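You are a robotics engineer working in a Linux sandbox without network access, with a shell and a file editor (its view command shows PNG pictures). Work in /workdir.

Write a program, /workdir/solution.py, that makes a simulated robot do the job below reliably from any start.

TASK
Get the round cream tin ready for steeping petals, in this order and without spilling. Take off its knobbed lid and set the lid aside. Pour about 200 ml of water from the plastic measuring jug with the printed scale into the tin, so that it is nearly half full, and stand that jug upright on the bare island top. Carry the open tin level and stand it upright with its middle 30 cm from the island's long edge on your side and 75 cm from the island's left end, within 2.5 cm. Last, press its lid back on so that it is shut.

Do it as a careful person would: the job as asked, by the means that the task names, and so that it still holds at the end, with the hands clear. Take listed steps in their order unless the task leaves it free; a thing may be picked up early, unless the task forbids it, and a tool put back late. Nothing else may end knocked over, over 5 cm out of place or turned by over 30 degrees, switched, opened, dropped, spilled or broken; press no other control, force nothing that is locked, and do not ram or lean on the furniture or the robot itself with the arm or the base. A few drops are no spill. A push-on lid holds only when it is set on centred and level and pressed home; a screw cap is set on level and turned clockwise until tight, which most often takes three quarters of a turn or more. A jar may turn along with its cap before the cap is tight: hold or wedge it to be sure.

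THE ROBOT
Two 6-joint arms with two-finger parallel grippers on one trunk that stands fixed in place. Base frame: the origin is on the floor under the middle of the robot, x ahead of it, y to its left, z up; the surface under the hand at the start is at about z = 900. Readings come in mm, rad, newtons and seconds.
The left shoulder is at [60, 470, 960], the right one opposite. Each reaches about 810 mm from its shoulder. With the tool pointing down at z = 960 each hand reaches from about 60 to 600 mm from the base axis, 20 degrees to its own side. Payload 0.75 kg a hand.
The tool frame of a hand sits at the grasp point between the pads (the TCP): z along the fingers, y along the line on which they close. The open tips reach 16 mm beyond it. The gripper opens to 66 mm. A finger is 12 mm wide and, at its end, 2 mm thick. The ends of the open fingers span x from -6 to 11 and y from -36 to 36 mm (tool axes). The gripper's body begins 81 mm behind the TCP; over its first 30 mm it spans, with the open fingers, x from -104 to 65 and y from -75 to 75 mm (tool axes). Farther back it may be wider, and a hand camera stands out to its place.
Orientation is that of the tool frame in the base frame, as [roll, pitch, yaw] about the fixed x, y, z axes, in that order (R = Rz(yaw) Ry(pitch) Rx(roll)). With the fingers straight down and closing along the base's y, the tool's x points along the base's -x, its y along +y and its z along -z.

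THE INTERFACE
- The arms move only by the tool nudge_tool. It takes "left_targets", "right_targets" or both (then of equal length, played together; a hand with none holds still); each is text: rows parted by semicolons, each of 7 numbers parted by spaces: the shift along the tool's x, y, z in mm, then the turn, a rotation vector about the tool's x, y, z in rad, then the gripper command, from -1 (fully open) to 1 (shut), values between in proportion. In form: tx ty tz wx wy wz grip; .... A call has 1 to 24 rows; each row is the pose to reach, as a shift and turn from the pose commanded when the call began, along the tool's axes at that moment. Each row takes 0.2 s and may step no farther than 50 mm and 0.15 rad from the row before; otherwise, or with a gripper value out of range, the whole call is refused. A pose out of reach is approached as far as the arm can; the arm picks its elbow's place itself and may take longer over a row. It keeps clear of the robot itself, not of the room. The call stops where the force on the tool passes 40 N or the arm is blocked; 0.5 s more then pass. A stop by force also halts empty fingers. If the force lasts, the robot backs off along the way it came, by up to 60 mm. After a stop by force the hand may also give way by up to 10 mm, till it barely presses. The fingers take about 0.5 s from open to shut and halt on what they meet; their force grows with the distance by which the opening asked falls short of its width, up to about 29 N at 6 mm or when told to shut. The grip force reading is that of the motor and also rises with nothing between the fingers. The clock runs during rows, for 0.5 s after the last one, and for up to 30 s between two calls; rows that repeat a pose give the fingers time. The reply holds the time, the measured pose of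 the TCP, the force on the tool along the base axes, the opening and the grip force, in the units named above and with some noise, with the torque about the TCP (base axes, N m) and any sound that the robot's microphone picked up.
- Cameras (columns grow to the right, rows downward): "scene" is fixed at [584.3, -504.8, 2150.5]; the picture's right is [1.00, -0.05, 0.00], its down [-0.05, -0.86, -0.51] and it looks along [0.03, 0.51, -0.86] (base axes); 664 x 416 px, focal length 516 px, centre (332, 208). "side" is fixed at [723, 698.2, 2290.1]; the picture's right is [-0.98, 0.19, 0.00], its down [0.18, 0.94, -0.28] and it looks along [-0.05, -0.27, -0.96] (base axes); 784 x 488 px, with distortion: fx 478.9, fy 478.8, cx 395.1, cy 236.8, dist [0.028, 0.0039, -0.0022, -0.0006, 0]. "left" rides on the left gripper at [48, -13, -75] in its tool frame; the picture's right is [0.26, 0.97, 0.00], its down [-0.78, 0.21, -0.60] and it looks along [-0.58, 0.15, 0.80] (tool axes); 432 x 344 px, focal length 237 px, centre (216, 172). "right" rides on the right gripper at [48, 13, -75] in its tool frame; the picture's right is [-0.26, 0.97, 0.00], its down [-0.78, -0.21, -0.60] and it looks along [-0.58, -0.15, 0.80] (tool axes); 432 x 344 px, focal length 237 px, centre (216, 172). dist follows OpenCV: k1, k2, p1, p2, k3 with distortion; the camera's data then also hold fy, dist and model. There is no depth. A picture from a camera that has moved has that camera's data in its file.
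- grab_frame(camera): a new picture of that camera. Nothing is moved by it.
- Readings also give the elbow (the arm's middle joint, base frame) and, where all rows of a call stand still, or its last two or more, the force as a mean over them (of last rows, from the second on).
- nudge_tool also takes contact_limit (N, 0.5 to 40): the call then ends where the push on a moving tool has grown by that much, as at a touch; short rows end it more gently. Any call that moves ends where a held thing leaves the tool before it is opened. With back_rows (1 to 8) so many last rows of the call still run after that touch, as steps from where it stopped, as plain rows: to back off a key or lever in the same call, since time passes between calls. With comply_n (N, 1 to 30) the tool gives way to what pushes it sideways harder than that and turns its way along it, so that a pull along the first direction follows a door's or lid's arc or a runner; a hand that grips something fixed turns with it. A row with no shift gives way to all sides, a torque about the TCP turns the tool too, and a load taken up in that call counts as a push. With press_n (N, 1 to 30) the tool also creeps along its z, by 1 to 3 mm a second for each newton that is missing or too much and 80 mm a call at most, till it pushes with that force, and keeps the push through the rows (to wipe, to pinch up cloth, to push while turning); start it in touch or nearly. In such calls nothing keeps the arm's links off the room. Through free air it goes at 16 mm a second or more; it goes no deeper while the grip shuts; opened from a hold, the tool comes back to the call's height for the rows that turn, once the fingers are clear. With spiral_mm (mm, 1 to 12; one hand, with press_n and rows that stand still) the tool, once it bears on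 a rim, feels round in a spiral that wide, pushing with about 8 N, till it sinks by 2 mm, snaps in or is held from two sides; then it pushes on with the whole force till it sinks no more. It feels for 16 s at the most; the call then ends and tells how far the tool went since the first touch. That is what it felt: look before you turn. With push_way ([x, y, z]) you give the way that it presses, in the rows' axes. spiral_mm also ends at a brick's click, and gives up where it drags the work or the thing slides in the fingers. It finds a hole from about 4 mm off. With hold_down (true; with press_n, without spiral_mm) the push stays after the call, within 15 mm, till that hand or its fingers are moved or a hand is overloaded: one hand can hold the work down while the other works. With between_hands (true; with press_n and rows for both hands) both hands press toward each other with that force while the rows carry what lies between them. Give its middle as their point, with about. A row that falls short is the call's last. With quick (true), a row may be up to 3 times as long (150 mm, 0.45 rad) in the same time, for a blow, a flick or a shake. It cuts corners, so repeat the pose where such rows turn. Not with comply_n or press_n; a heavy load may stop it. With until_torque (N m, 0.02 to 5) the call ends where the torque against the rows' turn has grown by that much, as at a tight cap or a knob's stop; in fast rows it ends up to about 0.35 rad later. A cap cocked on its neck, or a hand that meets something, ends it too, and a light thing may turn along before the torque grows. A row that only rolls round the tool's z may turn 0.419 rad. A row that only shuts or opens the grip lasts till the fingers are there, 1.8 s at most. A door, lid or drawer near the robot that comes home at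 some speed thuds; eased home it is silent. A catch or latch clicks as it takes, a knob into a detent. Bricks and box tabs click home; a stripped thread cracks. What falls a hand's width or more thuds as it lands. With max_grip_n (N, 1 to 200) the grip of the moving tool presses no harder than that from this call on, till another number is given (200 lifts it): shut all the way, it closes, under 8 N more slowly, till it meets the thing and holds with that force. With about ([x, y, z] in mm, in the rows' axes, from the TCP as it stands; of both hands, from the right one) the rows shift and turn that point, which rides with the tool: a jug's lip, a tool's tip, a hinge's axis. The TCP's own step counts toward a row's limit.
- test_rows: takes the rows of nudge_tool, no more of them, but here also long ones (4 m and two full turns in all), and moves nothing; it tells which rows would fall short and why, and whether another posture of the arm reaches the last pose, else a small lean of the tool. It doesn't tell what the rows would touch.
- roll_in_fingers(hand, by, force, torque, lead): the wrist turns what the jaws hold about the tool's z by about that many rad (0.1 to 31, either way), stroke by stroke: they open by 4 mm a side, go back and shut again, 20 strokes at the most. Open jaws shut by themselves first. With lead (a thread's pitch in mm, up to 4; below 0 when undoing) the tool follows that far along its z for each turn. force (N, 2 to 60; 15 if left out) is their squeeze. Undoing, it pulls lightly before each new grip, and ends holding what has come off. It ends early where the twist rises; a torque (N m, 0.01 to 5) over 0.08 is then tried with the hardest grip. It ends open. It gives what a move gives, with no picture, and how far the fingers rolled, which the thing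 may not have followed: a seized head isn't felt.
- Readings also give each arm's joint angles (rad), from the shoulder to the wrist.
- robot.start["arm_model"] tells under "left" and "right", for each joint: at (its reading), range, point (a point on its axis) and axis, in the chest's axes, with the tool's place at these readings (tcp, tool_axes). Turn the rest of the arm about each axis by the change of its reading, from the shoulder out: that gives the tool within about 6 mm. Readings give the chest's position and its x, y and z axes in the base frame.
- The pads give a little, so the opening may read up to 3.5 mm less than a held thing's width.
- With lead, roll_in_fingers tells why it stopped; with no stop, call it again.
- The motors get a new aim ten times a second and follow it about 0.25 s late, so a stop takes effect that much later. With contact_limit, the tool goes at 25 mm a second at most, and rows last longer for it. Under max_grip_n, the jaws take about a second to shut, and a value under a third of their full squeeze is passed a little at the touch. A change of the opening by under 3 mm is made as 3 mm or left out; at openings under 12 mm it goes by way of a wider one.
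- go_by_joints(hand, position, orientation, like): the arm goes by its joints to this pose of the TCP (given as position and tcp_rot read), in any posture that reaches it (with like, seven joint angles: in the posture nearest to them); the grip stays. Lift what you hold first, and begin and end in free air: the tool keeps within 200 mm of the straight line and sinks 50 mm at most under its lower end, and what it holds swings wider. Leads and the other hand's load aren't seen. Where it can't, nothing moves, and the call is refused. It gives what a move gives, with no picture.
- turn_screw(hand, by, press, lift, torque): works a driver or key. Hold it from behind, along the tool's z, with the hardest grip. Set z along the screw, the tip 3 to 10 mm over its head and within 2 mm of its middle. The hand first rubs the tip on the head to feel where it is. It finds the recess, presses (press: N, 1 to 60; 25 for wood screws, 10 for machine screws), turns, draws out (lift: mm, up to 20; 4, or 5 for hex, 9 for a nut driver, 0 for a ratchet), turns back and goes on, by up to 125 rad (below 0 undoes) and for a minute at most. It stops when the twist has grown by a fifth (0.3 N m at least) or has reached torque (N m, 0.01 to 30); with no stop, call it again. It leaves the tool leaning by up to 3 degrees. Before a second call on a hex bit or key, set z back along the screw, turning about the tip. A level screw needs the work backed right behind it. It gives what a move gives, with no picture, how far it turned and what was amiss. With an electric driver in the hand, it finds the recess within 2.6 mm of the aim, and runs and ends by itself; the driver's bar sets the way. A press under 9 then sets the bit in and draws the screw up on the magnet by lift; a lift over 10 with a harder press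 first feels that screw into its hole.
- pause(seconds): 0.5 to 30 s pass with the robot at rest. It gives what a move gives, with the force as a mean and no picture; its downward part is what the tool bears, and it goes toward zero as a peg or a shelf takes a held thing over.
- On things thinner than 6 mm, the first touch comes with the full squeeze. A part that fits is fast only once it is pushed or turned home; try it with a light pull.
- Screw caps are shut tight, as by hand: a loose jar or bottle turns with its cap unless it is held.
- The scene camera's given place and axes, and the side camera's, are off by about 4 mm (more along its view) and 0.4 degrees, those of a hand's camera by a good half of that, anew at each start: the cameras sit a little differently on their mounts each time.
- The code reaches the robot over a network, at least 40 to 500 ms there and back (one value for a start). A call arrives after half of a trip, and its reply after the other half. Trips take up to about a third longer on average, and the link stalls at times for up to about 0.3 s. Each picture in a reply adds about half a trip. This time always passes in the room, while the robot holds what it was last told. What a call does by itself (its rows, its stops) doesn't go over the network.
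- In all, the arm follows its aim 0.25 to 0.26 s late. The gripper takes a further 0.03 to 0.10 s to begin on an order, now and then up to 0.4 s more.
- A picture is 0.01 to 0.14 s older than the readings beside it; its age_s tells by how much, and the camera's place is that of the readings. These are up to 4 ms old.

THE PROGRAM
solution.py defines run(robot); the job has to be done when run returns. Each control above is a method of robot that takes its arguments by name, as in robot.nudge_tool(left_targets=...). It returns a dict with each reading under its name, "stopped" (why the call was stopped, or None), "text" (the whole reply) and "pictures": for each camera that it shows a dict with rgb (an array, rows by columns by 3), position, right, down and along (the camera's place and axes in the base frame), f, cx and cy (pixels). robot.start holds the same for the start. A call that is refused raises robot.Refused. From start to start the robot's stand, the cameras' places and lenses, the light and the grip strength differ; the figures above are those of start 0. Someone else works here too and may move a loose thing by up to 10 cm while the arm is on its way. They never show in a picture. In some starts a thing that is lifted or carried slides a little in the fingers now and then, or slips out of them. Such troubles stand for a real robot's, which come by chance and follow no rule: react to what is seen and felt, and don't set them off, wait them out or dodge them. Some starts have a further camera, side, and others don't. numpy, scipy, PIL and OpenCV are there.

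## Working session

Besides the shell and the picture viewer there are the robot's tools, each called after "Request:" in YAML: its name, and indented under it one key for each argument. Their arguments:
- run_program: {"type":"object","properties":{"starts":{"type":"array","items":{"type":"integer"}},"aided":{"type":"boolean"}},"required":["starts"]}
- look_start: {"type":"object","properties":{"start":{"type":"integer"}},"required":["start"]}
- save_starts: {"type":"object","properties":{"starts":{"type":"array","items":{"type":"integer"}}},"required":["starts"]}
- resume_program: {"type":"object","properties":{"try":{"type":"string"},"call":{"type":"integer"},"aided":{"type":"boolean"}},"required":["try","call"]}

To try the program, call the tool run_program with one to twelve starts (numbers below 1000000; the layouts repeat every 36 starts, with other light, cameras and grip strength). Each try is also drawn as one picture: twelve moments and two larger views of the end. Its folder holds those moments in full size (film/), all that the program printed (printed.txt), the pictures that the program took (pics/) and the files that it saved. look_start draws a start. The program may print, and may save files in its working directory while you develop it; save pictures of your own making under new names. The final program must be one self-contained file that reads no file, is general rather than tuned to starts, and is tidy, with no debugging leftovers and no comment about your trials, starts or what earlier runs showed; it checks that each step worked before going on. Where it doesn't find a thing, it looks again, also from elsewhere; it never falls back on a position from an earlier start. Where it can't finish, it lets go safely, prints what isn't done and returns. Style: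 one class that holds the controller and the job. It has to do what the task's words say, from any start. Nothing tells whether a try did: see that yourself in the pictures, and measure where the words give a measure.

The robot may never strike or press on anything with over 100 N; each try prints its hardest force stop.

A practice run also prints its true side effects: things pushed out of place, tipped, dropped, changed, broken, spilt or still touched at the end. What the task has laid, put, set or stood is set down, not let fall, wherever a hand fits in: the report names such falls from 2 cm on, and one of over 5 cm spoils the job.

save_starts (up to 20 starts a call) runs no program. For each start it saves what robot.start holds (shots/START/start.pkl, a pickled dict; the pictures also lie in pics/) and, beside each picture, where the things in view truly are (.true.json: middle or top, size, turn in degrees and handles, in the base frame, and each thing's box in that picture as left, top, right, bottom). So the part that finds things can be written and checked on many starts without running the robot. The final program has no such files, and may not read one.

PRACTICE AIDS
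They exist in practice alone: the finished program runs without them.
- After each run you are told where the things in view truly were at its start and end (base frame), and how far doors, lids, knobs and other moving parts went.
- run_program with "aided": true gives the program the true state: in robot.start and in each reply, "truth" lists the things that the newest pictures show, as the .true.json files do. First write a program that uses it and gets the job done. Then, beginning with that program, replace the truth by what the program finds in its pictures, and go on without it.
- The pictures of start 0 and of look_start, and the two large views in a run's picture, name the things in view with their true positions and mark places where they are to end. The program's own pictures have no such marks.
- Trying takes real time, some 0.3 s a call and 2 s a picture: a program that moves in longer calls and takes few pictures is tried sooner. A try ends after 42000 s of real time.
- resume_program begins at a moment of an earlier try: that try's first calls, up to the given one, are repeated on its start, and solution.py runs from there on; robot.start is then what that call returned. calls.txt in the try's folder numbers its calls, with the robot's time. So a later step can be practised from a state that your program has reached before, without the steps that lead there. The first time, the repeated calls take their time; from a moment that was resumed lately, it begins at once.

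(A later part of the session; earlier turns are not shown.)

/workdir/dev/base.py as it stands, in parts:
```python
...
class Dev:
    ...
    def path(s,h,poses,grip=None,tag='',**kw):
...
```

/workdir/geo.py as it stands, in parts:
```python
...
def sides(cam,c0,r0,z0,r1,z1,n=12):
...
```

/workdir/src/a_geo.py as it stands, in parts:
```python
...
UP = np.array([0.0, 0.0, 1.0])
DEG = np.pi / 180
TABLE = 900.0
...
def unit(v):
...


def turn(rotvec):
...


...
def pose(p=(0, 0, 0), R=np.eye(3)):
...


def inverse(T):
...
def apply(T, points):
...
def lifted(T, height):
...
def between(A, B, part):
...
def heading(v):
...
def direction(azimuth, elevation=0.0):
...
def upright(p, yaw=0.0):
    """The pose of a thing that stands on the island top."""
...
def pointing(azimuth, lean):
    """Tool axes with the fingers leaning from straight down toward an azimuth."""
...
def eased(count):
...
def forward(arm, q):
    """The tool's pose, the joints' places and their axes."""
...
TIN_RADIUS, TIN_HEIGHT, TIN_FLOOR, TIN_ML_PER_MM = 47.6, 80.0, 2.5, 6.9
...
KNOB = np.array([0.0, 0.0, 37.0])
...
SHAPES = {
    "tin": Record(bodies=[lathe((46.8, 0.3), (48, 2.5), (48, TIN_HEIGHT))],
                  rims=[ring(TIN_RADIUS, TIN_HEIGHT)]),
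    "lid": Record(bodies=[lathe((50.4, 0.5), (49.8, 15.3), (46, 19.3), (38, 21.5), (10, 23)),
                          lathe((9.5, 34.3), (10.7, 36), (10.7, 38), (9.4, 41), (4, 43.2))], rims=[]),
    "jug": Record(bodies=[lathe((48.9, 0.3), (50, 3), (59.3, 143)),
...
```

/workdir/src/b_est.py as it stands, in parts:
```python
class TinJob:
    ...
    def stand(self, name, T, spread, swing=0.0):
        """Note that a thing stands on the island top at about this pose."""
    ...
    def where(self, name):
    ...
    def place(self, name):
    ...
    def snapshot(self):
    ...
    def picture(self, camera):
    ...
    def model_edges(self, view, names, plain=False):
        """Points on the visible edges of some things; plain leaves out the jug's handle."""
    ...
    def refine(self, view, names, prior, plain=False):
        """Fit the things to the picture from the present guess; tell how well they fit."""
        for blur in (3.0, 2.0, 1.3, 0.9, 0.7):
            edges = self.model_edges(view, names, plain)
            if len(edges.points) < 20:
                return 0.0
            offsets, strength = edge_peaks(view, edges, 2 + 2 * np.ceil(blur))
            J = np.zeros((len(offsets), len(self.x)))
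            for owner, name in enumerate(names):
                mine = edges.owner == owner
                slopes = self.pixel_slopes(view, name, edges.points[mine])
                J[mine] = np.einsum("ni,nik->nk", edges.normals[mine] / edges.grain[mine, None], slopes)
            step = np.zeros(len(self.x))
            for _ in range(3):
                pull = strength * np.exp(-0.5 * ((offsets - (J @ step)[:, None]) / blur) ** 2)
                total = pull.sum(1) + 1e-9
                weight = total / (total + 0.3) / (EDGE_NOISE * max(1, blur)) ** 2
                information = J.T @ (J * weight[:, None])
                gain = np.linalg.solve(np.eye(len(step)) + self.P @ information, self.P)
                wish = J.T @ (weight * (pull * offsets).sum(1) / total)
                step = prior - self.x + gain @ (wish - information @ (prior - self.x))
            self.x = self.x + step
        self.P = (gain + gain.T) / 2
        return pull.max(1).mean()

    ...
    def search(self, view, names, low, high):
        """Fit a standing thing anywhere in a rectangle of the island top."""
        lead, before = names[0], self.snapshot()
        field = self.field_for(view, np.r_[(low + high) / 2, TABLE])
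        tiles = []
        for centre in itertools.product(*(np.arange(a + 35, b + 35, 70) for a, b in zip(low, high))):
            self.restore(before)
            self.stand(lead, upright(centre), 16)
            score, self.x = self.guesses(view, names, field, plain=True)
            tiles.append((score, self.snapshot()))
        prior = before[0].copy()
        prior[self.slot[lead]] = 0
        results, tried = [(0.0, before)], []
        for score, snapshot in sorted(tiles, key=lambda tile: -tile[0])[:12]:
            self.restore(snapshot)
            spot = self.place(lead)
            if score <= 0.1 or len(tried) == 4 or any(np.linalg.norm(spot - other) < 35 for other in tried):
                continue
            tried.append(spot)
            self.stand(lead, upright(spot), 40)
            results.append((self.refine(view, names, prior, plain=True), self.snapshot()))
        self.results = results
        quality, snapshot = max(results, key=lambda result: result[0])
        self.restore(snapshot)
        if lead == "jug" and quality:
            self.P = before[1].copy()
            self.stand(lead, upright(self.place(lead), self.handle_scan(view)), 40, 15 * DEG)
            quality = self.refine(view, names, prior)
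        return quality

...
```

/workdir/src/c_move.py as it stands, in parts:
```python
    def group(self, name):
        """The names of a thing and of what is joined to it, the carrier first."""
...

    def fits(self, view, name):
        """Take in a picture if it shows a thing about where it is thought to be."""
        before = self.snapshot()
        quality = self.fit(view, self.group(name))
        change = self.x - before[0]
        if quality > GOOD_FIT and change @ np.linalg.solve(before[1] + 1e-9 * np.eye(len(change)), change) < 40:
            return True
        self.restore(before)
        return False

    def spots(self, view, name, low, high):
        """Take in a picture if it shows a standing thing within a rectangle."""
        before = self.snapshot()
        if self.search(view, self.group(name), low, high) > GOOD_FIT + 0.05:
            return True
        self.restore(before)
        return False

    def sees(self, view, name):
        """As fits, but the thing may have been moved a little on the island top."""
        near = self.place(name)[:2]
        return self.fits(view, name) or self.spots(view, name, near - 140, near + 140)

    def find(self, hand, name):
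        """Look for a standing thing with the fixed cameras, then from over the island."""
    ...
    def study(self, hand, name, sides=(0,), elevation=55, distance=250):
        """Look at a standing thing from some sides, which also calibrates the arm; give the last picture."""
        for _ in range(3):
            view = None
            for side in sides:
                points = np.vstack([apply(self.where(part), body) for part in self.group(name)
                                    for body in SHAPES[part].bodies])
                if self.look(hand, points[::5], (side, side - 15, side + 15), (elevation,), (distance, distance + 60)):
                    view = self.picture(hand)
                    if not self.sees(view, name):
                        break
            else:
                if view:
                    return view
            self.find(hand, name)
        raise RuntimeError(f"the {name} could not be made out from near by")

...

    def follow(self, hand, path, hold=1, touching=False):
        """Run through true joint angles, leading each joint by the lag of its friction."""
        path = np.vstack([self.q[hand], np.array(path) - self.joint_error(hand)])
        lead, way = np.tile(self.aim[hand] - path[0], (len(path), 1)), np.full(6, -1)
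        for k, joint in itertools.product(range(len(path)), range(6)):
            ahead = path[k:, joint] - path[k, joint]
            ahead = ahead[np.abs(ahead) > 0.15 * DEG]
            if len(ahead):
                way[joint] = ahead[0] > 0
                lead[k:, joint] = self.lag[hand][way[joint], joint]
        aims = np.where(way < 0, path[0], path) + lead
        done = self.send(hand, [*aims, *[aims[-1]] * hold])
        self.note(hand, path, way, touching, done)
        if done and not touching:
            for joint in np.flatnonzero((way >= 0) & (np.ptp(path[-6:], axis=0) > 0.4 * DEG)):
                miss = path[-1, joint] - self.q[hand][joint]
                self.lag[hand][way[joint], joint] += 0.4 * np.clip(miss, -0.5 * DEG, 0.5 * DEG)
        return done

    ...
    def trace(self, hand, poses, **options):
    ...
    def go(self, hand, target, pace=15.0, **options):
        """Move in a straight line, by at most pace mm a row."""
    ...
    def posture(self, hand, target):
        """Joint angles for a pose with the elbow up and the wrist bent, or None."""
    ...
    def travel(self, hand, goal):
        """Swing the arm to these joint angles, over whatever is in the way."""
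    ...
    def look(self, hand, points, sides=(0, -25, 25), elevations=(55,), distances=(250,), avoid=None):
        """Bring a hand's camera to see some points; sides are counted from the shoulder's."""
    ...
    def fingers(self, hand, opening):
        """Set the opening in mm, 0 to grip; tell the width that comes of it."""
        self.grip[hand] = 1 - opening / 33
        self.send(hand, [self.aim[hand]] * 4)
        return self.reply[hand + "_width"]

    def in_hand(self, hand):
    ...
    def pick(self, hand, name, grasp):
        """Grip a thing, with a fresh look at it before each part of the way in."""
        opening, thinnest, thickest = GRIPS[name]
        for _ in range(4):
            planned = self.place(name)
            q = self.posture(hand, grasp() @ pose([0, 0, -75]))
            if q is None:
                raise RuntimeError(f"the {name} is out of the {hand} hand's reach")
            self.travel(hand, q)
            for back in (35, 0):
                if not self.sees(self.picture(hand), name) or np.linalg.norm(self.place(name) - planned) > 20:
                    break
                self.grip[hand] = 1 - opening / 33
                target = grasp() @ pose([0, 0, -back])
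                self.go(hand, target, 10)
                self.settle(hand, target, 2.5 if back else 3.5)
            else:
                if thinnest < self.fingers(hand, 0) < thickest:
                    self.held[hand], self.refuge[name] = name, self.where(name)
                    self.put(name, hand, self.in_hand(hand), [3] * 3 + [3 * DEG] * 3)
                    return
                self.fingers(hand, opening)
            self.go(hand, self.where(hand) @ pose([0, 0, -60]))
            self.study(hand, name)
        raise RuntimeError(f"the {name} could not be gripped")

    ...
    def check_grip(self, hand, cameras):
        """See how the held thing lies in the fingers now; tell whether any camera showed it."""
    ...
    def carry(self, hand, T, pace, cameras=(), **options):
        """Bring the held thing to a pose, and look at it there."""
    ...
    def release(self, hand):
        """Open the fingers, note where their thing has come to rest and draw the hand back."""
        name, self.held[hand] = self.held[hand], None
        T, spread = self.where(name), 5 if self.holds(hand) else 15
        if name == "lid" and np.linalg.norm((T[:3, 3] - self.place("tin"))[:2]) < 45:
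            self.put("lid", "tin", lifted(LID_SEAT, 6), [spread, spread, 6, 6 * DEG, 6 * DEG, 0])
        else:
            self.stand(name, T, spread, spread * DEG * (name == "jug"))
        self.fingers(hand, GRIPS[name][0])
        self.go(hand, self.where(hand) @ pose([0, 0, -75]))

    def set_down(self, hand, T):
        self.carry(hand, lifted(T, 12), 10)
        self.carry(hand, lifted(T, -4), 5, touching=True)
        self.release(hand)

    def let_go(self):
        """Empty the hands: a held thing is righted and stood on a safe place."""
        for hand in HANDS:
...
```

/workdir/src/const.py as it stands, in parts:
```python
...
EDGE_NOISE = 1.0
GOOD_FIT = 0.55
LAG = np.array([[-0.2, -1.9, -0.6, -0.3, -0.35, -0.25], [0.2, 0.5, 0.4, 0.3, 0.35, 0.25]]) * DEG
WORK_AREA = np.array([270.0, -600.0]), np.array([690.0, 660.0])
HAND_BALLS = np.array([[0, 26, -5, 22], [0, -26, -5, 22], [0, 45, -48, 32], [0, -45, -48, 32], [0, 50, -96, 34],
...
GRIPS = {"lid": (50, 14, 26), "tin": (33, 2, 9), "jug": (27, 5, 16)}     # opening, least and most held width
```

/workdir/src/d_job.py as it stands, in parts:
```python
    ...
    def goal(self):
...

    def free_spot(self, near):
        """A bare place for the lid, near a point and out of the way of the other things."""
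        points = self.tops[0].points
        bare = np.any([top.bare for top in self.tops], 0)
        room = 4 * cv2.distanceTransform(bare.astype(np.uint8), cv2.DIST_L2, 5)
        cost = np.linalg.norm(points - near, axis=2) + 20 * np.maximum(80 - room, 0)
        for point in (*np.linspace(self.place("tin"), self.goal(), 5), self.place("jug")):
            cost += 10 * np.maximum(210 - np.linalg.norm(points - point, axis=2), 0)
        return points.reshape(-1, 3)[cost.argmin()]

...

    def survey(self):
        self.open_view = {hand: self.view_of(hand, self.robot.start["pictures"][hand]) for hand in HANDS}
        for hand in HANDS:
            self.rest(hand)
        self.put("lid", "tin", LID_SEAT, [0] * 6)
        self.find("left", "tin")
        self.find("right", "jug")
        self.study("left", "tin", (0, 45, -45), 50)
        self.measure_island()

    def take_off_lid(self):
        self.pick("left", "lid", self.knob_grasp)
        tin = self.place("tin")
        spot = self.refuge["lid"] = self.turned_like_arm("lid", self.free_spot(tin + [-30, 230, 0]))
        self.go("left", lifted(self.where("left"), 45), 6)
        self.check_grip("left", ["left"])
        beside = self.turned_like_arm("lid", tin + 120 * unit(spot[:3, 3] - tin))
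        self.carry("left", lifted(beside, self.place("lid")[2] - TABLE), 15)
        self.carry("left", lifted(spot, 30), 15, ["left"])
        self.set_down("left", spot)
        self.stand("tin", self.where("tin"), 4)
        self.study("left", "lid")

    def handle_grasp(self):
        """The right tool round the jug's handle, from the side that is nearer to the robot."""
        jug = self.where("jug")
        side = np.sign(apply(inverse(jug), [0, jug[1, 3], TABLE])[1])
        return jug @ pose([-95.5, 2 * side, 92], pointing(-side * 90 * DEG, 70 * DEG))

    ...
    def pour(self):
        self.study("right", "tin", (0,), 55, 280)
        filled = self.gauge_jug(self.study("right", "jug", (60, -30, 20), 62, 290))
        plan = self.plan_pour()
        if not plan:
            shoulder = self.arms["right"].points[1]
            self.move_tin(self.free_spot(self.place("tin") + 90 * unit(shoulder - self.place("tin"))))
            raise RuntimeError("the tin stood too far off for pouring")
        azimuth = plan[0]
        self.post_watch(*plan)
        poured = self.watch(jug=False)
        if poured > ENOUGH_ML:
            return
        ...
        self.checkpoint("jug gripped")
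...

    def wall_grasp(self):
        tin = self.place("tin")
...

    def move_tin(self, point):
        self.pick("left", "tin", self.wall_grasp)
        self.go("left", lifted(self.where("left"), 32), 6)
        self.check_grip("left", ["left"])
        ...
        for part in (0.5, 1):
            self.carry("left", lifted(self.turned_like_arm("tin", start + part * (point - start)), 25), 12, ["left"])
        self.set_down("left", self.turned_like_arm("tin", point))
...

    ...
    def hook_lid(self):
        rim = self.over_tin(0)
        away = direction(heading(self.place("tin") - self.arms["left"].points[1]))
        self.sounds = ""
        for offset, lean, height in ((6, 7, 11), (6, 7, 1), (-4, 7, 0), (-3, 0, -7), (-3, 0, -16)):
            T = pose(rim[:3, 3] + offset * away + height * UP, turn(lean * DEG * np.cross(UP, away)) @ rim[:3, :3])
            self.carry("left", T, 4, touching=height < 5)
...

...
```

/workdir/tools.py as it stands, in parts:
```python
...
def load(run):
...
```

```bash
cd /workdir && python3 - <<'E'
p='src/const.py'; s=open(p).read()
a=s.index('GOOD_FIT'); b=s.index('WORK_AREA')
s=s[:a]+'''SURE_FIT, GOOD_FIT, FAIR_FIT = 0.68, 0.58, 0.47                # shares of a model's edges that a picture shows
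# How far each joint stays behind its command when it turns backward and forward: bare, and per N m of load.
LAG = np.array([[-0.14, -0.21, -0.3, -0.12, -0.2, -0.15], [0.13, 0.55, 0.0, 0.12, 0.24, 0.17]]) * DEG
SAG = np.array([[0, -0.45, -0.17, -0.6, -0.3, -2.2], [0, -0.17, 0, -0.55, -0.15, -3.0]]) * DEG
MASS = {"jug": 0.45, "tin": 0.3, "lid": 0.03}
'''+s[b:]
open(p,'w').write(s)

p='src/b_est.py'; s=open(p).read()
s=s.replace('''            if score <= 0.1 or len(tried) == 4 or any(np.linalg.norm(spot - other) < 35 for other in tried):
                continue
            tried.append(spot)
            self.stand(lead, upright(spot), 40)
            results.append((self.refine(view, names, prior, plain=True), self.snapshot()))
''','''            if score <= 0.1 or len(tried) == 4 or any(np.linalg.norm(spot - other) < 35 for other in tried):
                continue
            tried.append(spot)
            self.stand(lead, upright(spot), 40)
            quality = self.refine(view, names, prior, plain=True)
            crowded = lead == "lid" and min(np.linalg.norm(self.place(lead) - self.place(other))
                                            for other in ("tin", "jug")) < 85
            if not crowded and self.model_edges(view, names, plain=True).shown > 0.55:
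                results.append((quality, self.snapshot()))
''')
open(p,'w').write(s)

p='src/c_move.py'; s=open(p).read()
s=s.replace("def fits(self, view, name):","def fits(self, view, name, least=GOOD_FIT):").replace("if quality > GOOD_FIT and change","if quality > least and change")
s=s.replace("low, high) > GOOD_FIT + 0.05:","low, high) > GOOD_FIT:")
s=s.replace("return self.fits(view, name) or self.spots(","return self.fits(view, name, SURE_FIT) or self.spots(")
a=s.index("        for _ in range(3):\n            view = None"); b=s.index("        raise RuntimeError(f\"the {name} could not be made out")
s=s[:a]+'''        sides, misses = list(sides), 0
        while misses < 5:
            side, planned = sides[0] + 12 * misses * (-1) ** misses, self.place(name)
            points = np.vstack([apply(self.where(part), body)[::5] for part in self.group(name)
                                for body in SHAPES[part].bodies])
            if not self.look(hand, points, side + np.array([0, -15, 15, -side]), (elevation, 45), (distance, distance + 70)):
                break
            view = self.picture(hand)
            if not self.sees(view, name):
                self.find(hand, name)
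            elif np.linalg.norm(self.place(name) - planned) < 25:
                sides.pop(0)
                if not sides:
                    return view
                continue
            misses += 1
'''+s[b:]
a=s.index("        lead, way = np.tile("); b=s.index("        aims = np.where(")
s=s[:a]+'''        lead, way = np.tile(self.aim[hand] - path[0], (len(path), 1)), np.full(6, -1)
        loads = [self.load(hand, q) for q in path]
        for k, joint in itertools.product(range(len(path)), range(6)):
            ahead = path[k:, joint] - path[k, joint]
            ahead = ahead[np.abs(ahead) > 0.15 * DEG]
            if len(ahead):
                way[joint] = ahead[0] > 0
                lead[k:, joint] = self.lag[hand][way[joint], joint] + SAG[way[joint], joint] * loads[k][joint]
'''+s[b:]
s=s.replace('''    def follow(self''','''    def load(self, hand, q):
        """The torques in N m that the gripper's weight and the held thing's put on the joints."""
        T, joints, axes = forward(self.arms[hand], q)
        levers = apply(T, [0, 0, -120]) - joints
        if self.held[hand]:
            levers += MASS[self.held[hand]] * (apply(T @ self.in_hand(hand), 40 * UP) - joints)
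        return np.sum(np.cross(levers, -0.00981 * UP) * axes, 1)

    def follow(self''')
a=s.index("        for _ in range(4):\n            planned"); b=s.index("                self.grip[hand] = 1 - opening / 33\n                target")
s=s[:a]+'''        for _ in range(3):
            q = self.posture(hand, grasp() @ pose([0, 0, -80]))
            if q is None:
                raise RuntimeError(f"the {name} is out of the {hand} hand's reach")
            self.travel(hand, q)
            for back in (35, 0):
                if not self.fits(self.picture(hand), name, FAIR_FIT if name == "jug" else GOOD_FIT):
                    break
'''+s[b:]
s=s.replace('''            self.go(hand, self.where(hand) @ pose([0, 0, -60]))
            self.study(hand, name)
''','''            self.draw_back(hand)
            self.study(hand, name)
''')
s=s.replace('''        self.fingers(hand, GRIPS[name][0])
        self.go(hand, self.where(hand) @ pose([0, 0, -75]))
''','''        self.fingers(hand, GRIPS[name][0])
        self.draw_back(hand)

    def draw_back(self, hand):
        """Take an empty hand back along its fingers, and up over the things."""
        here = self.where(hand)
        back = here @ pose([0, 0, -55])
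        above = lifted(back, max(TABLE + 170 - back[2, 3], 0))
        self.trace(hand, [between(here, back, part) for part in eased(6)] + [between(back, above, part) for part in eased(5)])
''')
open(p,'w').write(s)

p='src/d_job.py'; s=open(p).read()
a=s.index('    def free_spot('); b=s.index('    def survey(')
s=s[:a]+'''    def free_spot(self, near, shunned):
        """A bare place near a point, well away from some others."""
        points = self.tops[0].points
        bare = np.any([top.bare for top in self.tops], 0)
        room = 4 * cv2.distanceTransform(bare.astype(np.uint8), cv2.DIST_L2, 5)
        cost = np.linalg.norm(points - near, axis=2) + 20 * np.maximum(75 - room, 0)
        for point in shunned:
            cost += 10 * np.maximum(200 - np.linalg.norm(points - point, axis=2), 0)
        return points.reshape(-1, 3)[cost.argmin()]

    # -------------------------------------------------------------- the job

    def lean_for(self, *points):
        """How far the left tool has to lean to reach all of these points."""
        farthest = max(np.linalg.norm((point - self.arms["left"].points[1])[:2]) for point in points)
        return np.interp(farthest, [540, 615, 680, 740], [25, 36, 48, 60]) * DEG

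    def from_above(self, point, lean):
        """The left tool at a point, leaning away from the shoulder, or aside of that to keep the wrist bent."""
        for swing in np.arange(0, 61, 10) * DEG:
            T = pose(point, pointing(heading(point - self.arms["left"].points[1]) - swing, lean))
            q = self.posture("left", T)
            if q is not None and q[4] > 28 * DEG:
                break
        return T

    def turned_like_arm(self, point):
        """The upright pose at a point for the round thing in the left hand, turned to suit the arm."""
        fingers = inverse(self.in_hand("left"))[:3, 2]
        tool = self.from_above(np.r_[point[:2], TABLE + 40], np.arccos(-fingers[2]))
        return upright(point, heading(tool[:3, 2]) - heading(fingers))

    def pick_lid(self, lean):
        self.pick("left", "lid", lambda: self.from_above(apply(self.where("lid"), KNOB), lean) @ pose([0, 0, -5.5]))

'''+s[b:]
a=s.index('    def take_off_lid('); b=s.index('    def handle_grasp(')
s=s[:a]+'''    def take_off_lid(self):
        tin = self.place("tin")
        self.pick_lid(self.lean_for(tin))
        tin = self.place("tin")
        spot = self.free_spot(tin + [-30, 230, 0], [*np.linspace(tin, self.goal(), 5), self.place("jug")])
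        self.refuge["lid"] = self.turned_like_arm(spot)
        self.go("left", lifted(self.where("left"), 45), 6)
        self.check_grip("left", ["left"])
        beside = self.turned_like_arm(tin + 120 * unit(spot - tin))
        self.carry("left", lifted(beside, self.place("lid")[2] - TABLE), 15)
        self.carry("left", lifted(self.turned_like_arm(spot), 30), 15, ["left"])
        self.set_down("left", self.turned_like_arm(spot))
        self.stand("tin", self.where("tin"), 4)
        self.study("left", "lid")

'''+s[b:]
s=s.replace('''            self.move_tin(self.free_spot(self.place("tin") + 90 * unit(shoulder - self.place("tin"))))
''','''            nearer = self.place("tin") + 90 * unit(shoulder - self.place("tin"))
            self.move_tin(self.free_spot(nearer, [self.place("lid"), self.place("jug")]))
''')
a=s.index('    def wall_grasp('); b=s.index('        self.go("left", lifted(self.where("left"), 32), 6)')
s=s[:a]+'''    def wall_grasp(self, lean):
        """The left tool astride the tin's wall, on the side away from the other arm."""
        rim = self.place("tin") + TIN_HEIGHT * UP
        tool = self.from_above(rim + TIN_RADIUS * direction(heading(rim - self.arms["left"].points[1]) + np.pi / 2), lean)
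        ahead = direction(heading(tool[:3, 2]))
        crossing = rim + (TIN_RADIUS - 0.5) * np.cross(UP, ahead) - 15 * np.sin(lean) * ahead
        return pose(crossing + 15 * tool[:3, 2], tool[:3, :3])

    def move_tin(self, point):
        lean = self.lean_for(self.place("tin"), point)
        self.pick("left", "tin", lambda: self.wall_grasp(lean))
'''+s[b:]
s=s.replace('self.turned_like_arm("tin", ','self.turned_like_arm(').replace('self.turned_like_arm("lid", ','self.turned_like_arm(')
s=s.replace('''        self.pick("left", "lid", self.knob_grasp)
''','''        self.pick_lid(self.lean_for(self.place("tin"), self.place("lid")))
''')
s=s.replace('''        away = direction(heading(self.place("tin") - self.arms["left"].points[1]))
        self.sounds''','''        near = direction(heading(self.arms["left"].points[1] - self.place("tin")))
        self.sounds''').replace("offset * away + height * UP, turn(lean * DEG * np.cross(UP, away))","offset * near + height * UP, turn(lean * DEG * np.cross(UP, near))")
open(p,'w').write(s)
E
./mk.sh dry.py
```

```text
(no output)
```

Request:
run_program:
  starts: [4,5,6,7,8,9,10,11]
  aided: true

```text
start 4: the program ran to its end; ended at 310 s after 140 calls; force stops 0; side effects: none; picture: runs/016_start4/film.png
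truly, at the start (base frame, mm): petal tin middle [410.0, 70.0, 940.0], turned -90.0 degrees; measuring jug middle [410.0, -165.0, 972.0], turned -90.0 degrees; island top top [710.0, 350.0, 900.0], turned -90.0 degrees; lid middle [410.0, 70.0, 988.0], turned -90.0 degrees; rose petal middle [336.0, -574.0, 903.0], turned -19.0 degrees; rose middle [420.0, -566.0, 926.0], turned -106.0 degrees; stem offcut middle [356.0, -620.0, 902.0], turned 175.0 degrees; short rose middle [468.0, -473.0, 932.0], turned -130.0 degrees; rose middle [442.0, -566.0, 925.0], turned -119.0 degrees; rose middle [476.0, -580.0, 942.0], turned -130.0 degrees; rose middle [446.0, -602.0, 920.0], turned -133.0 degrees; rose middle [488.0, -620.0, 929.0], turned -131.0 degrees; rose leaf middle [444.0, -689.0, 902.0], turned -101.0 degrees; rose leaf middle [490.0, -658.0, 902.0], turned 96.0 degrees; rose middle [505.0, -615.0, 928.0], turned -138.0 degrees; rose petal middle [587.0, -448.0, 902.0], turned 149.0 degrees
truly, at the end (base frame, mm): petal tin middle [558.0, 198.0, 940.0], turned -77.0 degrees; measuring jug middle [411.0, -165.0, 972.0], turned -90.0 degrees; island top top [710.0, 350.0, 900.0], turned -90.0 degrees; lid middle [558.0, 198.0, 988.0], turned -69.0 degrees; rose middle [420.0, -566.0, 926.0], turned -106.0 degrees; short rose middle [468.0, -473.0, 932.0], turned -130.0 degrees; rose middle [476.0, -580.0, 942.0], turned -130.0 degrees; rose middle [442.0, -566.0, 925.0], turned -119.0 degrees; rose leaf middle [540.0, 337.0, 901.0], turned 76.0 degrees; rose middle [446.0, -602.0, 920.0], turned -133.0 degrees; rose leaf middle [545.0, -183.0, 902.0], turned -61.0 degrees; petal bowl middle [630.0, 380.0, 934.0], turned -90.0 degrees; rose petal middle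 [587.0, -448.0, 902.0], turned 149.0 degrees; rose middle [488.0, -620.0, 929.0], turned -131.0 degrees; rose petal middle [612.0, -404.0, 902.0], turned -4.0 degrees; stem offcut middle [612.0, -222.0, 903.0], turned -124.0 degrees
truly, parts that move: kitchen scale tare button slides from 0 (shut) to 2 (open) mm: -0 at the start, -0 to -0 on the way, -0 at the end
done
offsets [-0.1  0.2  0.1  0.2  2.3 -1.2] [ 0.8 -0.5  0.6 -1.4  1.3  0.9] real 485
BRIEF jug321 0 0 0 0 jug321 0

start 5: the program ran to its end; ended at 250 s after 131 calls; force stops 0; side effects: none; picture: runs/016_start5/film.png
truly, at the start (base frame, mm): petal tin middle [410.0, -30.0, 940.0], turned -90.0 degrees; measuring jug middle [410.0, -265.0, 972.0], turned -90.0 degrees; island top top [710.0, 250.0, 900.0], turned -90.0 degrees; lid middle [410.0, -30.0, 988.0], turned -90.0 degrees; rose middle [420.0, -666.0, 926.0], turned -106.0 degrees; short rose middle [468.0, -573.0, 932.0], turned -130.0 degrees; rose petal middle [336.0, -674.0, 903.0], turned -19.0 degrees; rose middle [442.0, -666.0, 925.0], turned -119.0 degrees; rose middle [476.0, -680.0, 942.0], turned -130.0 degrees; rose middle [446.0, -702.0, 920.0], turned -133.0 degrees; stem offcut middle [356.0, -720.0, 902.0], turned 175.0 degrees; rose middle [488.0, -720.0, 929.0], turned -131.0 degrees; rose petal middle [587.0, -548.0, 902.0], turned 149.0 degrees; rose leaf middle [545.0, -283.0, 902.0], turned -61.0 degrees; rose middle [505.0, -715.0, 928.0], turned -138.0 degrees; rose petal middle [612.0, -504.0, 902.0], turned -4.0 degrees
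truly, at the end (base frame, mm): petal tin middle [562.0, 94.0, 940.0], turned -81.0 degrees; measuring jug middle [409.0, -266.0, 972.0], turned -90.0 degrees; island top top [710.0, 250.0, 900.0], turned -90.0 degrees; lid middle [562.0, 94.0, 988.0], turned -70.0 degrees; rose leaf middle [545.0, -283.0, 902.0], turned -61.0 degrees; rose leaf middle [540.0, 237.0, 901.0], turned 76.0 degrees; rose middle [420.0, -666.0, 926.0], turned -106.0 degrees; short rose middle [468.0, -573.0, 932.0], turned -130.0 degrees; rose petal middle [568.0, -184.0, 903.0], turned 19.0 degrees; stem offcut middle [612.0, -322.0, 903.0], turned -124.0 degrees; petal bowl middle [630.0, 280.0, 934.0], turned -90.0 degrees; rose middle [476.0, -680.0, 942.0], turned -130.0 degrees; rose middle [442.0, -666.0, 925.0], turned -119.0 degrees; gift card middle [580.0, 480.0, 900.0], turned -86.0 degrees; stem offcut middle [530.0, -87.0, 903.0], turned 59.0 degrees; bud vase middle [400.0, 650.0, 975.0], turned -90.0 degrees
truly, parts that move: top left island unit drawer slides from 0 (shut) to 475 (open) mm: 0 at the start, 0 to 0 on the way, 0 at the end
done
offsets [ 0.9 -0.4  0.8 -2.2 -0.6 -0.1] [ 0.3 -0.4  0.4 -1.   0.1  0.4] real 411
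BRIEF jug329 0 0 0 0 jug321 0

start 6: the program ran to its end; ended at 304 s after 144 calls; force stops 2, the hardest at 40 N; side effects: none; picture: runs/016_start6/film.png
truly, at the start (base frame, mm): petal tin middle [410.0, 70.0, 940.0], turned -90.0 degrees; measuring jug middle [410.0, -165.0, 972.0], turned -90.0 degrees; island top top [710.0, 350.0, 900.0], turned -90.0 degrees; lid middle [410.0, 70.0, 988.0], turned -90.0 degrees; rose petal middle [336.0, -574.0, 903.0], turned -19.0 degrees; rose middle [420.0, -566.0, 926.0], turned -106.0 degrees; stem offcut middle [356.0, -620.0, 902.0], turned 175.0 degrees; short rose middle [468.0, -473.0, 932.0], turned -130.0 degrees; rose middle [442.0, -566.0, 925.0], turned -119.0 degrees; rose middle [476.0, -580.0, 942.0], turned -130.0 degrees; rose middle [446.0, -602.0, 920.0], turned -133.0 degrees; rose middle [488.0, -620.0, 929.0], turned -131.0 degrees; rose leaf middle [444.0, -689.0, 902.0], turned -101.0 degrees; rose leaf middle [490.0, -658.0, 902.0], turned 96.0 degrees; rose middle [505.0, -615.0, 928.0], turned -138.0 degrees; rose petal middle [587.0, -448.0, 902.0], turned 149.0 degrees
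truly, at the end (base frame, mm): petal tin middle [561.0, 191.0, 940.0], turned -78.0 degrees; measuring jug middle [409.0, -164.0, 972.0], turned -90.0 degrees; island top top [710.0, 350.0, 900.0], turned -90.0 degrees; lid middle [561.0, 191.0, 988.0], turned -69.0 degrees; stem offcut middle [530.0, 13.0, 903.0], turned 59.0 degrees; rose leaf middle [572.0, 60.0, 901.0], turned -27.0 degrees; rose petal middle [568.0, -84.0, 903.0], turned 19.0 degrees; stem offcut middle [644.0, 18.0, 903.0], turned -38.0 degrees; rose leaf middle [545.0, -183.0, 902.0], turned -61.0 degrees; rose leaf middle [540.0, 337.0, 901.0], turned 76.0 degrees; stem offcut middle [612.0, -222.0, 903.0], turned -124.0 degrees; petal bowl middle [630.0, 380.0, 934.0], turned -90.0 degrees; rose middle [740.0, -54.0, 926.0], turned -174.0 degrees
truly, parts that move: kitchen scale tare button slides from 0 (shut) to 2 (open) mm: -0 at the start, -0 to -0 on the way, -0 at the end
Traceback (most recent call last):
  File "solution.py", line 1345, in run
    else: j.work()
          ~~~~~~^^
  File "solution.py", line 1260, in work
    self.park(hand)
    ~~~~~~~~~^^^^^^
  File "solution.py", line 802, in park
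    self.travel(hand, self.posture(hand, pose(shoulder + 300 * direction(azimuth) + 220 * UP, pointing(azimuth, 0.2))))
    ~~~~~~~~~~~^^^^^^^^^^^^^^^^^^^^^^^^^^^^^^^^^^^^^^^^^^^^^^^^^^^^^^^^^^^^^^^^^^^^^^^^^^^^^^^^^^^^^^^^^^^^^^^^^^^^^^^^
  File "solution.py", line 797, in travel
    raise RuntimeError(f"the {hand} arm is blocked")
RuntimeError: the right arm is blocked

offsets [ 0.6 -0.1  0.3 -1.3  1.  -0.9] [-0.  -0.1  0.1  0.2  1.4 -1.8] real 471
BRIEF jug321 0 0 0 0 jug313 0

start 7: the program ran to its end; ended at 300 s after 140 calls; force stops 0; side effects: none; picture: runs/016_start7/film.png
truly, at the start (base frame, mm): petal tin middle [410.0, 70.0, 940.0], turned -90.0 degrees; measuring jug middle [410.0, -165.0, 972.0], turned -90.0 degrees; island top top [710.0, 350.0, 900.0], turned -90.0 degrees; lid middle [410.0, 70.0, 988.0], turned -90.0 degrees; rose petal middle [336.0, -574.0, 903.0], turned -19.0 degrees; rose middle [420.0, -566.0, 926.0], turned -106.0 degrees; stem offcut middle [356.0, -620.0, 902.0], turned 175.0 degrees; short rose middle [468.0, -473.0, 932.0], turned -130.0 degrees; rose middle [442.0, -566.0, 925.0], turned -119.0 degrees; rose middle [476.0, -580.0, 942.0], turned -130.0 degrees; rose middle [446.0, -602.0, 920.0], turned -133.0 degrees; rose middle [488.0, -620.0, 929.0], turned -131.0 degrees; rose leaf middle [444.0, -689.0, 902.0], turned -101.0 degrees; rose leaf middle [490.0, -658.0, 902.0], turned 96.0 degrees; rose middle [505.0, -615.0, 928.0], turned -138.0 degrees; rose petal middle [587.0, -448.0, 902.0], turned 149.0 degrees
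truly, at the end (base frame, mm): petal tin middle [557.0, 191.0, 940.0], turned -80.0 degrees; measuring jug middle [410.0, -164.0, 972.0], turned -89.0 degrees; island top top [710.0, 350.0, 900.0], turned -90.0 degrees; lid middle [557.0, 191.0, 988.0], turned -72.0 degrees; rose middle [420.0, -566.0, 926.0], turned -106.0 degrees; short rose middle [468.0, -473.0, 932.0], turned -130.0 degrees; rose leaf middle [540.0, 337.0, 901.0], turned 76.0 degrees; rose middle [476.0, -580.0, 942.0], turned -130.0 degrees; rose middle [442.0, -566.0, 925.0], turned -119.0 degrees; rose middle [446.0, -602.0, 920.0], turned -133.0 degrees; rose leaf middle [545.0, -183.0, 902.0], turned -61.0 degrees; petal bowl middle [630.0, 380.0, 934.0], turned -90.0 degrees; rose petal middle [587.0, -448.0, 902.0], turned 149.0 degrees; rose middle [488.0, -620.0, 929.0], turned -131.0 degrees; rose petal middle [612.0, -404.0, 902.0], turned -4.0 degrees; stem offcut middle [612.0, -222.0, 903.0], turned -124.0 degrees
truly, parts that move: kitchen scale tare button slides from 0 (shut) to 2 (open) mm: -0 at the start, -0 to -0 on the way, -0 at the end
done
offsets [-0.5  0.3 -0.4  1.1  3.5 -3.9] [ 0.5 -0.5  0.9 -0.6  0.2  3.2] real 458
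BRIEF jug321 0 0 0 0 jug313 0

start 8: the program ran to its end; ended at 251 s after 131 calls; force stops 0; side effects: none; picture: runs/016_start8/film.png
truly, at the start (base frame, mm): petal tin middle [410.0, -30.0, 940.0], turned -90.0 degrees; measuring jug middle [410.0, -265.0, 972.0], turned -90.0 degrees; island top top [710.0, 250.0, 900.0], turned -90.0 degrees; lid middle [410.0, -30.0, 988.0], turned -90.0 degrees; rose leaf middle [540.0, 237.0, 901.0], turned 76.0 degrees; rose leaf middle [572.0, -41.0, 901.0], turned -27.0 degrees; rose petal middle [568.0, -184.0, 903.0], turned 19.0 degrees; rose leaf middle [545.0, -284.0, 902.0], turned -61.0 degrees
truly, at the end (base frame, mm): petal tin middle [562.0, 94.0, 940.0], turned -83.0 degrees; measuring jug middle [412.0, -265.0, 972.0], turned -90.0 degrees; island top top [710.0, 250.0, 900.0], turned -90.0 degrees; lid middle [562.0, 94.0, 988.0], turned -69.0 degrees; rose leaf middle [545.0, -284.0, 902.0], turned -61.0 degrees; rose leaf middle [540.0, 237.0, 901.0], turned 76.0 degrees; rose middle [420.0, -666.0, 926.0], turned -106.0 degrees; short rose middle [468.0, -573.0, 932.0], turned -130.0 degrees; petal bowl middle [630.0, 280.0, 934.0], turned -90.0 degrees; rose petal middle [568.0, -184.0, 903.0], turned 19.0 degrees; stem offcut middle [612.0, -322.0, 903.0], turned -124.0 degrees; rose middle [476.0, -681.0, 942.0], turned -130.0 degrees; rose middle [441.0, -666.0, 925.0], turned -119.0 degrees; gift card middle [580.0, 480.0, 900.0], turned -86.0 degrees; bud vase middle [400.0, 650.0, 975.0], turned -90.0 degrees; rose middle [446.0, -703.0, 920.0], turned -133.0 degrees
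truly, parts that move: kitchen scale tare button slides from 0 (shut) to 2 (open) mm: -0 at the start, -0 to -0 on the way, -0 at the end
done
offsets [-0.2  0.3  0.1 -2.3  0.7 -0.6] [ 0.3 -0.2  0.4  2.1 -3.4  3.3] real 390
BRIEF jug321 0 0 0 0 jug321 0

start 9: the program ran to its end; ended at 322 s after 139 calls; force stops 0; side effects: none; picture: runs/016_start9/film.png
truly, at the start (base frame, mm): petal tin middle [410.0, 70.0, 940.0], turned -90.0 degrees; measuring jug middle [410.0, -165.0, 972.0], turned -90.0 degrees; island top top [710.0, 350.0, 900.0], turned -90.0 degrees; lid middle [410.0, 70.0, 988.0], turned -90.0 degrees; rose petal middle [336.0, -574.0, 903.0], turned -19.0 degrees; rose middle [420.0, -566.0, 926.0], turned -106.0 degrees; stem offcut middle [356.0, -620.0, 902.0], turned 175.0 degrees; short rose middle [468.0, -473.0, 932.0], turned -130.0 degrees; rose middle [442.0, -566.0, 925.0], turned -119.0 degrees; rose middle [476.0, -580.0, 942.0], turned -130.0 degrees; rose middle [446.0, -602.0, 920.0], turned -133.0 degrees; rose middle [488.0, -620.0, 929.0], turned -131.0 degrees; rose leaf middle [490.0, -658.0, 902.0], turned 96.0 degrees; rose middle [505.0, -615.0, 928.0], turned -138.0 degrees; rose leaf middle [547.0, -622.0, 901.0], turned -46.0 degrees; rose leaf middle [569.0, -610.0, 901.0], turned -23.0 degrees
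truly, at the end (base frame, mm): petal tin middle [562.0, 193.0, 940.0], turned -75.0 degrees; measuring jug middle [411.0, -166.0, 972.0], turned -89.0 degrees; island top top [710.0, 350.0, 900.0], turned -90.0 degrees; lid middle [562.0, 193.0, 988.0], turned -70.0 degrees; rose middle [420.0, -566.0, 926.0], turned -106.0 degrees; short rose middle [468.0, -473.0, 932.0], turned -130.0 degrees; rose leaf middle [540.0, 337.0, 901.0], turned 76.0 degrees; rose middle [476.0, -580.0, 942.0], turned -130.0 degrees; rose middle [442.0, -566.0, 925.0], turned -119.0 degrees; rose middle [446.0, -602.0, 920.0], turned -133.0 degrees; rose leaf middle [545.0, -183.0, 902.0], turned -61.0 degrees; petal bowl middle [630.0, 380.0, 934.0], turned -90.0 degrees; rose petal middle [587.0, -448.0, 902.0], turned 149.0 degrees; rose middle [488.0, -620.0, 929.0], turned -131.0 degrees; rose petal middle [612.0, -404.0, 902.0], turned -4.0 degrees; stem offcut middle [612.0, -222.0, 903.0], turned -124.0 degrees
truly, parts that move: kitchen scale tare button slides from 0 (shut) to 2 (open) mm: -0 at the start, -0 to -0 on the way, -0 at the end
done
offsets [-0.2 -0.   0.1 -0.3  3.8 -2.5] [ 1.4 -0.7  1.1 -1.2 -1.2  0.5] real 539
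BRIEF jug321 0 0 0 0 jug313 0

start 10: the program ran to its end; ended at 306 s after 141 calls; force stops 0; side effects: none; picture: runs/016_start10/film.png
truly, at the start (base frame, mm): petal tin middle [410.0, 70.0, 940.0], turned -90.0 degrees; measuring jug middle [410.0, -165.0, 972.0], turned -90.0 degrees; island top top [710.0, 350.0, 900.0], turned -90.0 degrees; lid middle [410.0, 70.0, 988.0], turned -90.0 degrees; rose petal middle [336.0, -574.0, 903.0], turned -19.0 degrees; rose middle [420.0, -566.0, 926.0], turned -106.0 degrees; stem offcut middle [356.0, -620.0, 902.0], turned 175.0 degrees; short rose middle [468.0, -473.0, 932.0], turned -130.0 degrees; rose middle [442.0, -566.0, 925.0], turned -119.0 degrees; rose middle [476.0, -580.0, 942.0], turned -130.0 degrees; rose middle [446.0, -602.0, 920.0], turned -133.0 degrees; rose middle [488.0, -620.0, 929.0], turned -131.0 degrees; rose leaf middle [444.0, -689.0, 902.0], turned -101.0 degrees; rose leaf middle [490.0, -658.0, 902.0], turned 96.0 degrees; rose middle [505.0, -615.0, 928.0], turned -138.0 degrees; rose petal middle [587.0, -448.0, 902.0], turned 149.0 degrees
truly, at the end (base frame, mm): petal tin middle [559.0, 195.0, 940.0], turned -81.0 degrees; measuring jug middle [410.0, -163.0, 972.0], turned -89.0 degrees; island top top [710.0, 350.0, 900.0], turned -90.0 degrees; lid middle [559.0, 195.0, 988.0], turned -67.0 degrees; rose middle [420.0, -566.0, 926.0], turned -106.0 degrees; short rose middle [468.0, -473.0, 932.0], turned -130.0 degrees; rose middle [476.0, -580.0, 942.0], turned -130.0 degrees; rose middle [442.0, -566.0, 925.0], turned -119.0 degrees; rose leaf middle [540.0, 337.0, 901.0], turned 76.0 degrees; rose middle [446.0, -602.0,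 920.0], turned -133.0 degrees; rose leaf middle [545.0, -183.0, 902.0], turned -61.0 degrees; petal bowl middle [630.0, 380.0, 934.0], turned -90.0 degrees; rose petal middle [587.0, -448.0, 902.0], turned 149.0 degrees; rose middle [488.0, -620.0, 929.0], turned -131.0 degrees; rose petal middle [612.0, -404.0, 902.0], turned -4.0 degrees; stem offcut middle [612.0, -222.0, 903.0], turned -124.0 degrees
truly, parts that move: kitchen scale tare button slides from 0 (shut) to 2 (open) mm: -0 at the start, -0 to -0 on the way, -0 at the end; top left island unit drawer slides from 0 (shut) to 475 (open) mm: 0 at the start, 0 to 0 on the way, 0 at the end
done
offsets [-0.1  0.1  0.2  1.4 -1.2  0.2] [ 0.8 -0.2  0.4 -2.  -0.8  2.9] real 491
BRIEF jug321 0 0 0 0 jug313 0

start 11: the program ran to its end; ended at 262 s after 129 calls; force stops 0; side effects: none; picture: runs/016_start11/film.png
truly, at the start (base frame, mm): petal tin middle [410.0, -30.0, 940.0], turned -90.0 degrees; measuring jug middle [410.0, -265.0, 972.0], turned -90.0 degrees; island top top [710.0, 250.0, 900.0], turned -90.0 degrees; lid middle [410.0, -30.0, 988.0], turned -90.0 degrees; rose middle [420.0, -666.0, 926.0], turned -106.0 degrees; short rose middle [468.0, -573.0, 932.0], turned -130.0 degrees; rose petal middle [336.0, -674.0, 903.0], turned -19.0 degrees; rose middle [442.0, -666.0, 925.0], turned -119.0 degrees; rose middle [476.0, -680.0, 942.0], turned -130.0 degrees; rose middle [446.0, -702.0, 920.0], turned -133.0 degrees; stem offcut middle [356.0, -720.0, 902.0], turned 175.0 degrees; rose middle [488.0, -720.0, 929.0], turned -131.0 degrees; rose petal middle [587.0, -548.0, 902.0], turned 149.0 degrees; rose leaf middle [545.0, -283.0, 902.0], turned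 -61.0 degrees; rose petal middle [612.0, -504.0, 902.0], turned -4.0 degrees; rose middle [505.0, -715.0, 928.0], turned -138.0 degrees
truly, at the end (base frame, mm): petal tin middle [554.0, 82.0, 940.0], turned -85.0 degrees; measuring jug middle [411.0, -265.0, 972.0], turned -89.0 degrees; island top top [710.0, 250.0, 900.0], turned -90.0 degrees; lid middle [554.0, 82.0, 988.0], turned -74.0 degrees; rose leaf middle [545.0, -283.0, 902.0], turned -61.0 degrees; rose leaf middle [540.0, 237.0, 901.0], turned 76.0 degrees; rose middle [420.0, -666.0, 926.0], turned -106.0 degrees; short rose middle [468.0, -573.0, 932.0], turned -130.0 degrees; rose petal middle [568.0, -184.0, 903.0], turned 19.0 degrees; stem offcut middle [612.0, -322.0, 903.0], turned -124.0 degrees; rose middle [476.0, -680.0, 942.0], turned -130.0 degrees; petal bowl middle [630.0, 280.0, 934.0], turned -90.0 degrees; rose middle [442.0, -666.0, 925.0], turned -119.0 degrees; gift card middle [580.0, 480.0, 900.0], turned -86.0 degrees; stem offcut middle [530.0, -87.0, 903.0], turned 59.0 degrees; bud vase middle [400.0, 650.0, 975.0], turned -90.0 degrees
done
offsets [ 1.4  0.1  0.3 -3.8  0.  -0.4] [-1.  -0.   0.1  3.3  0.6 -0.6] real 419
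BRIEF jug321 0 0 0 0 jug321 0
```

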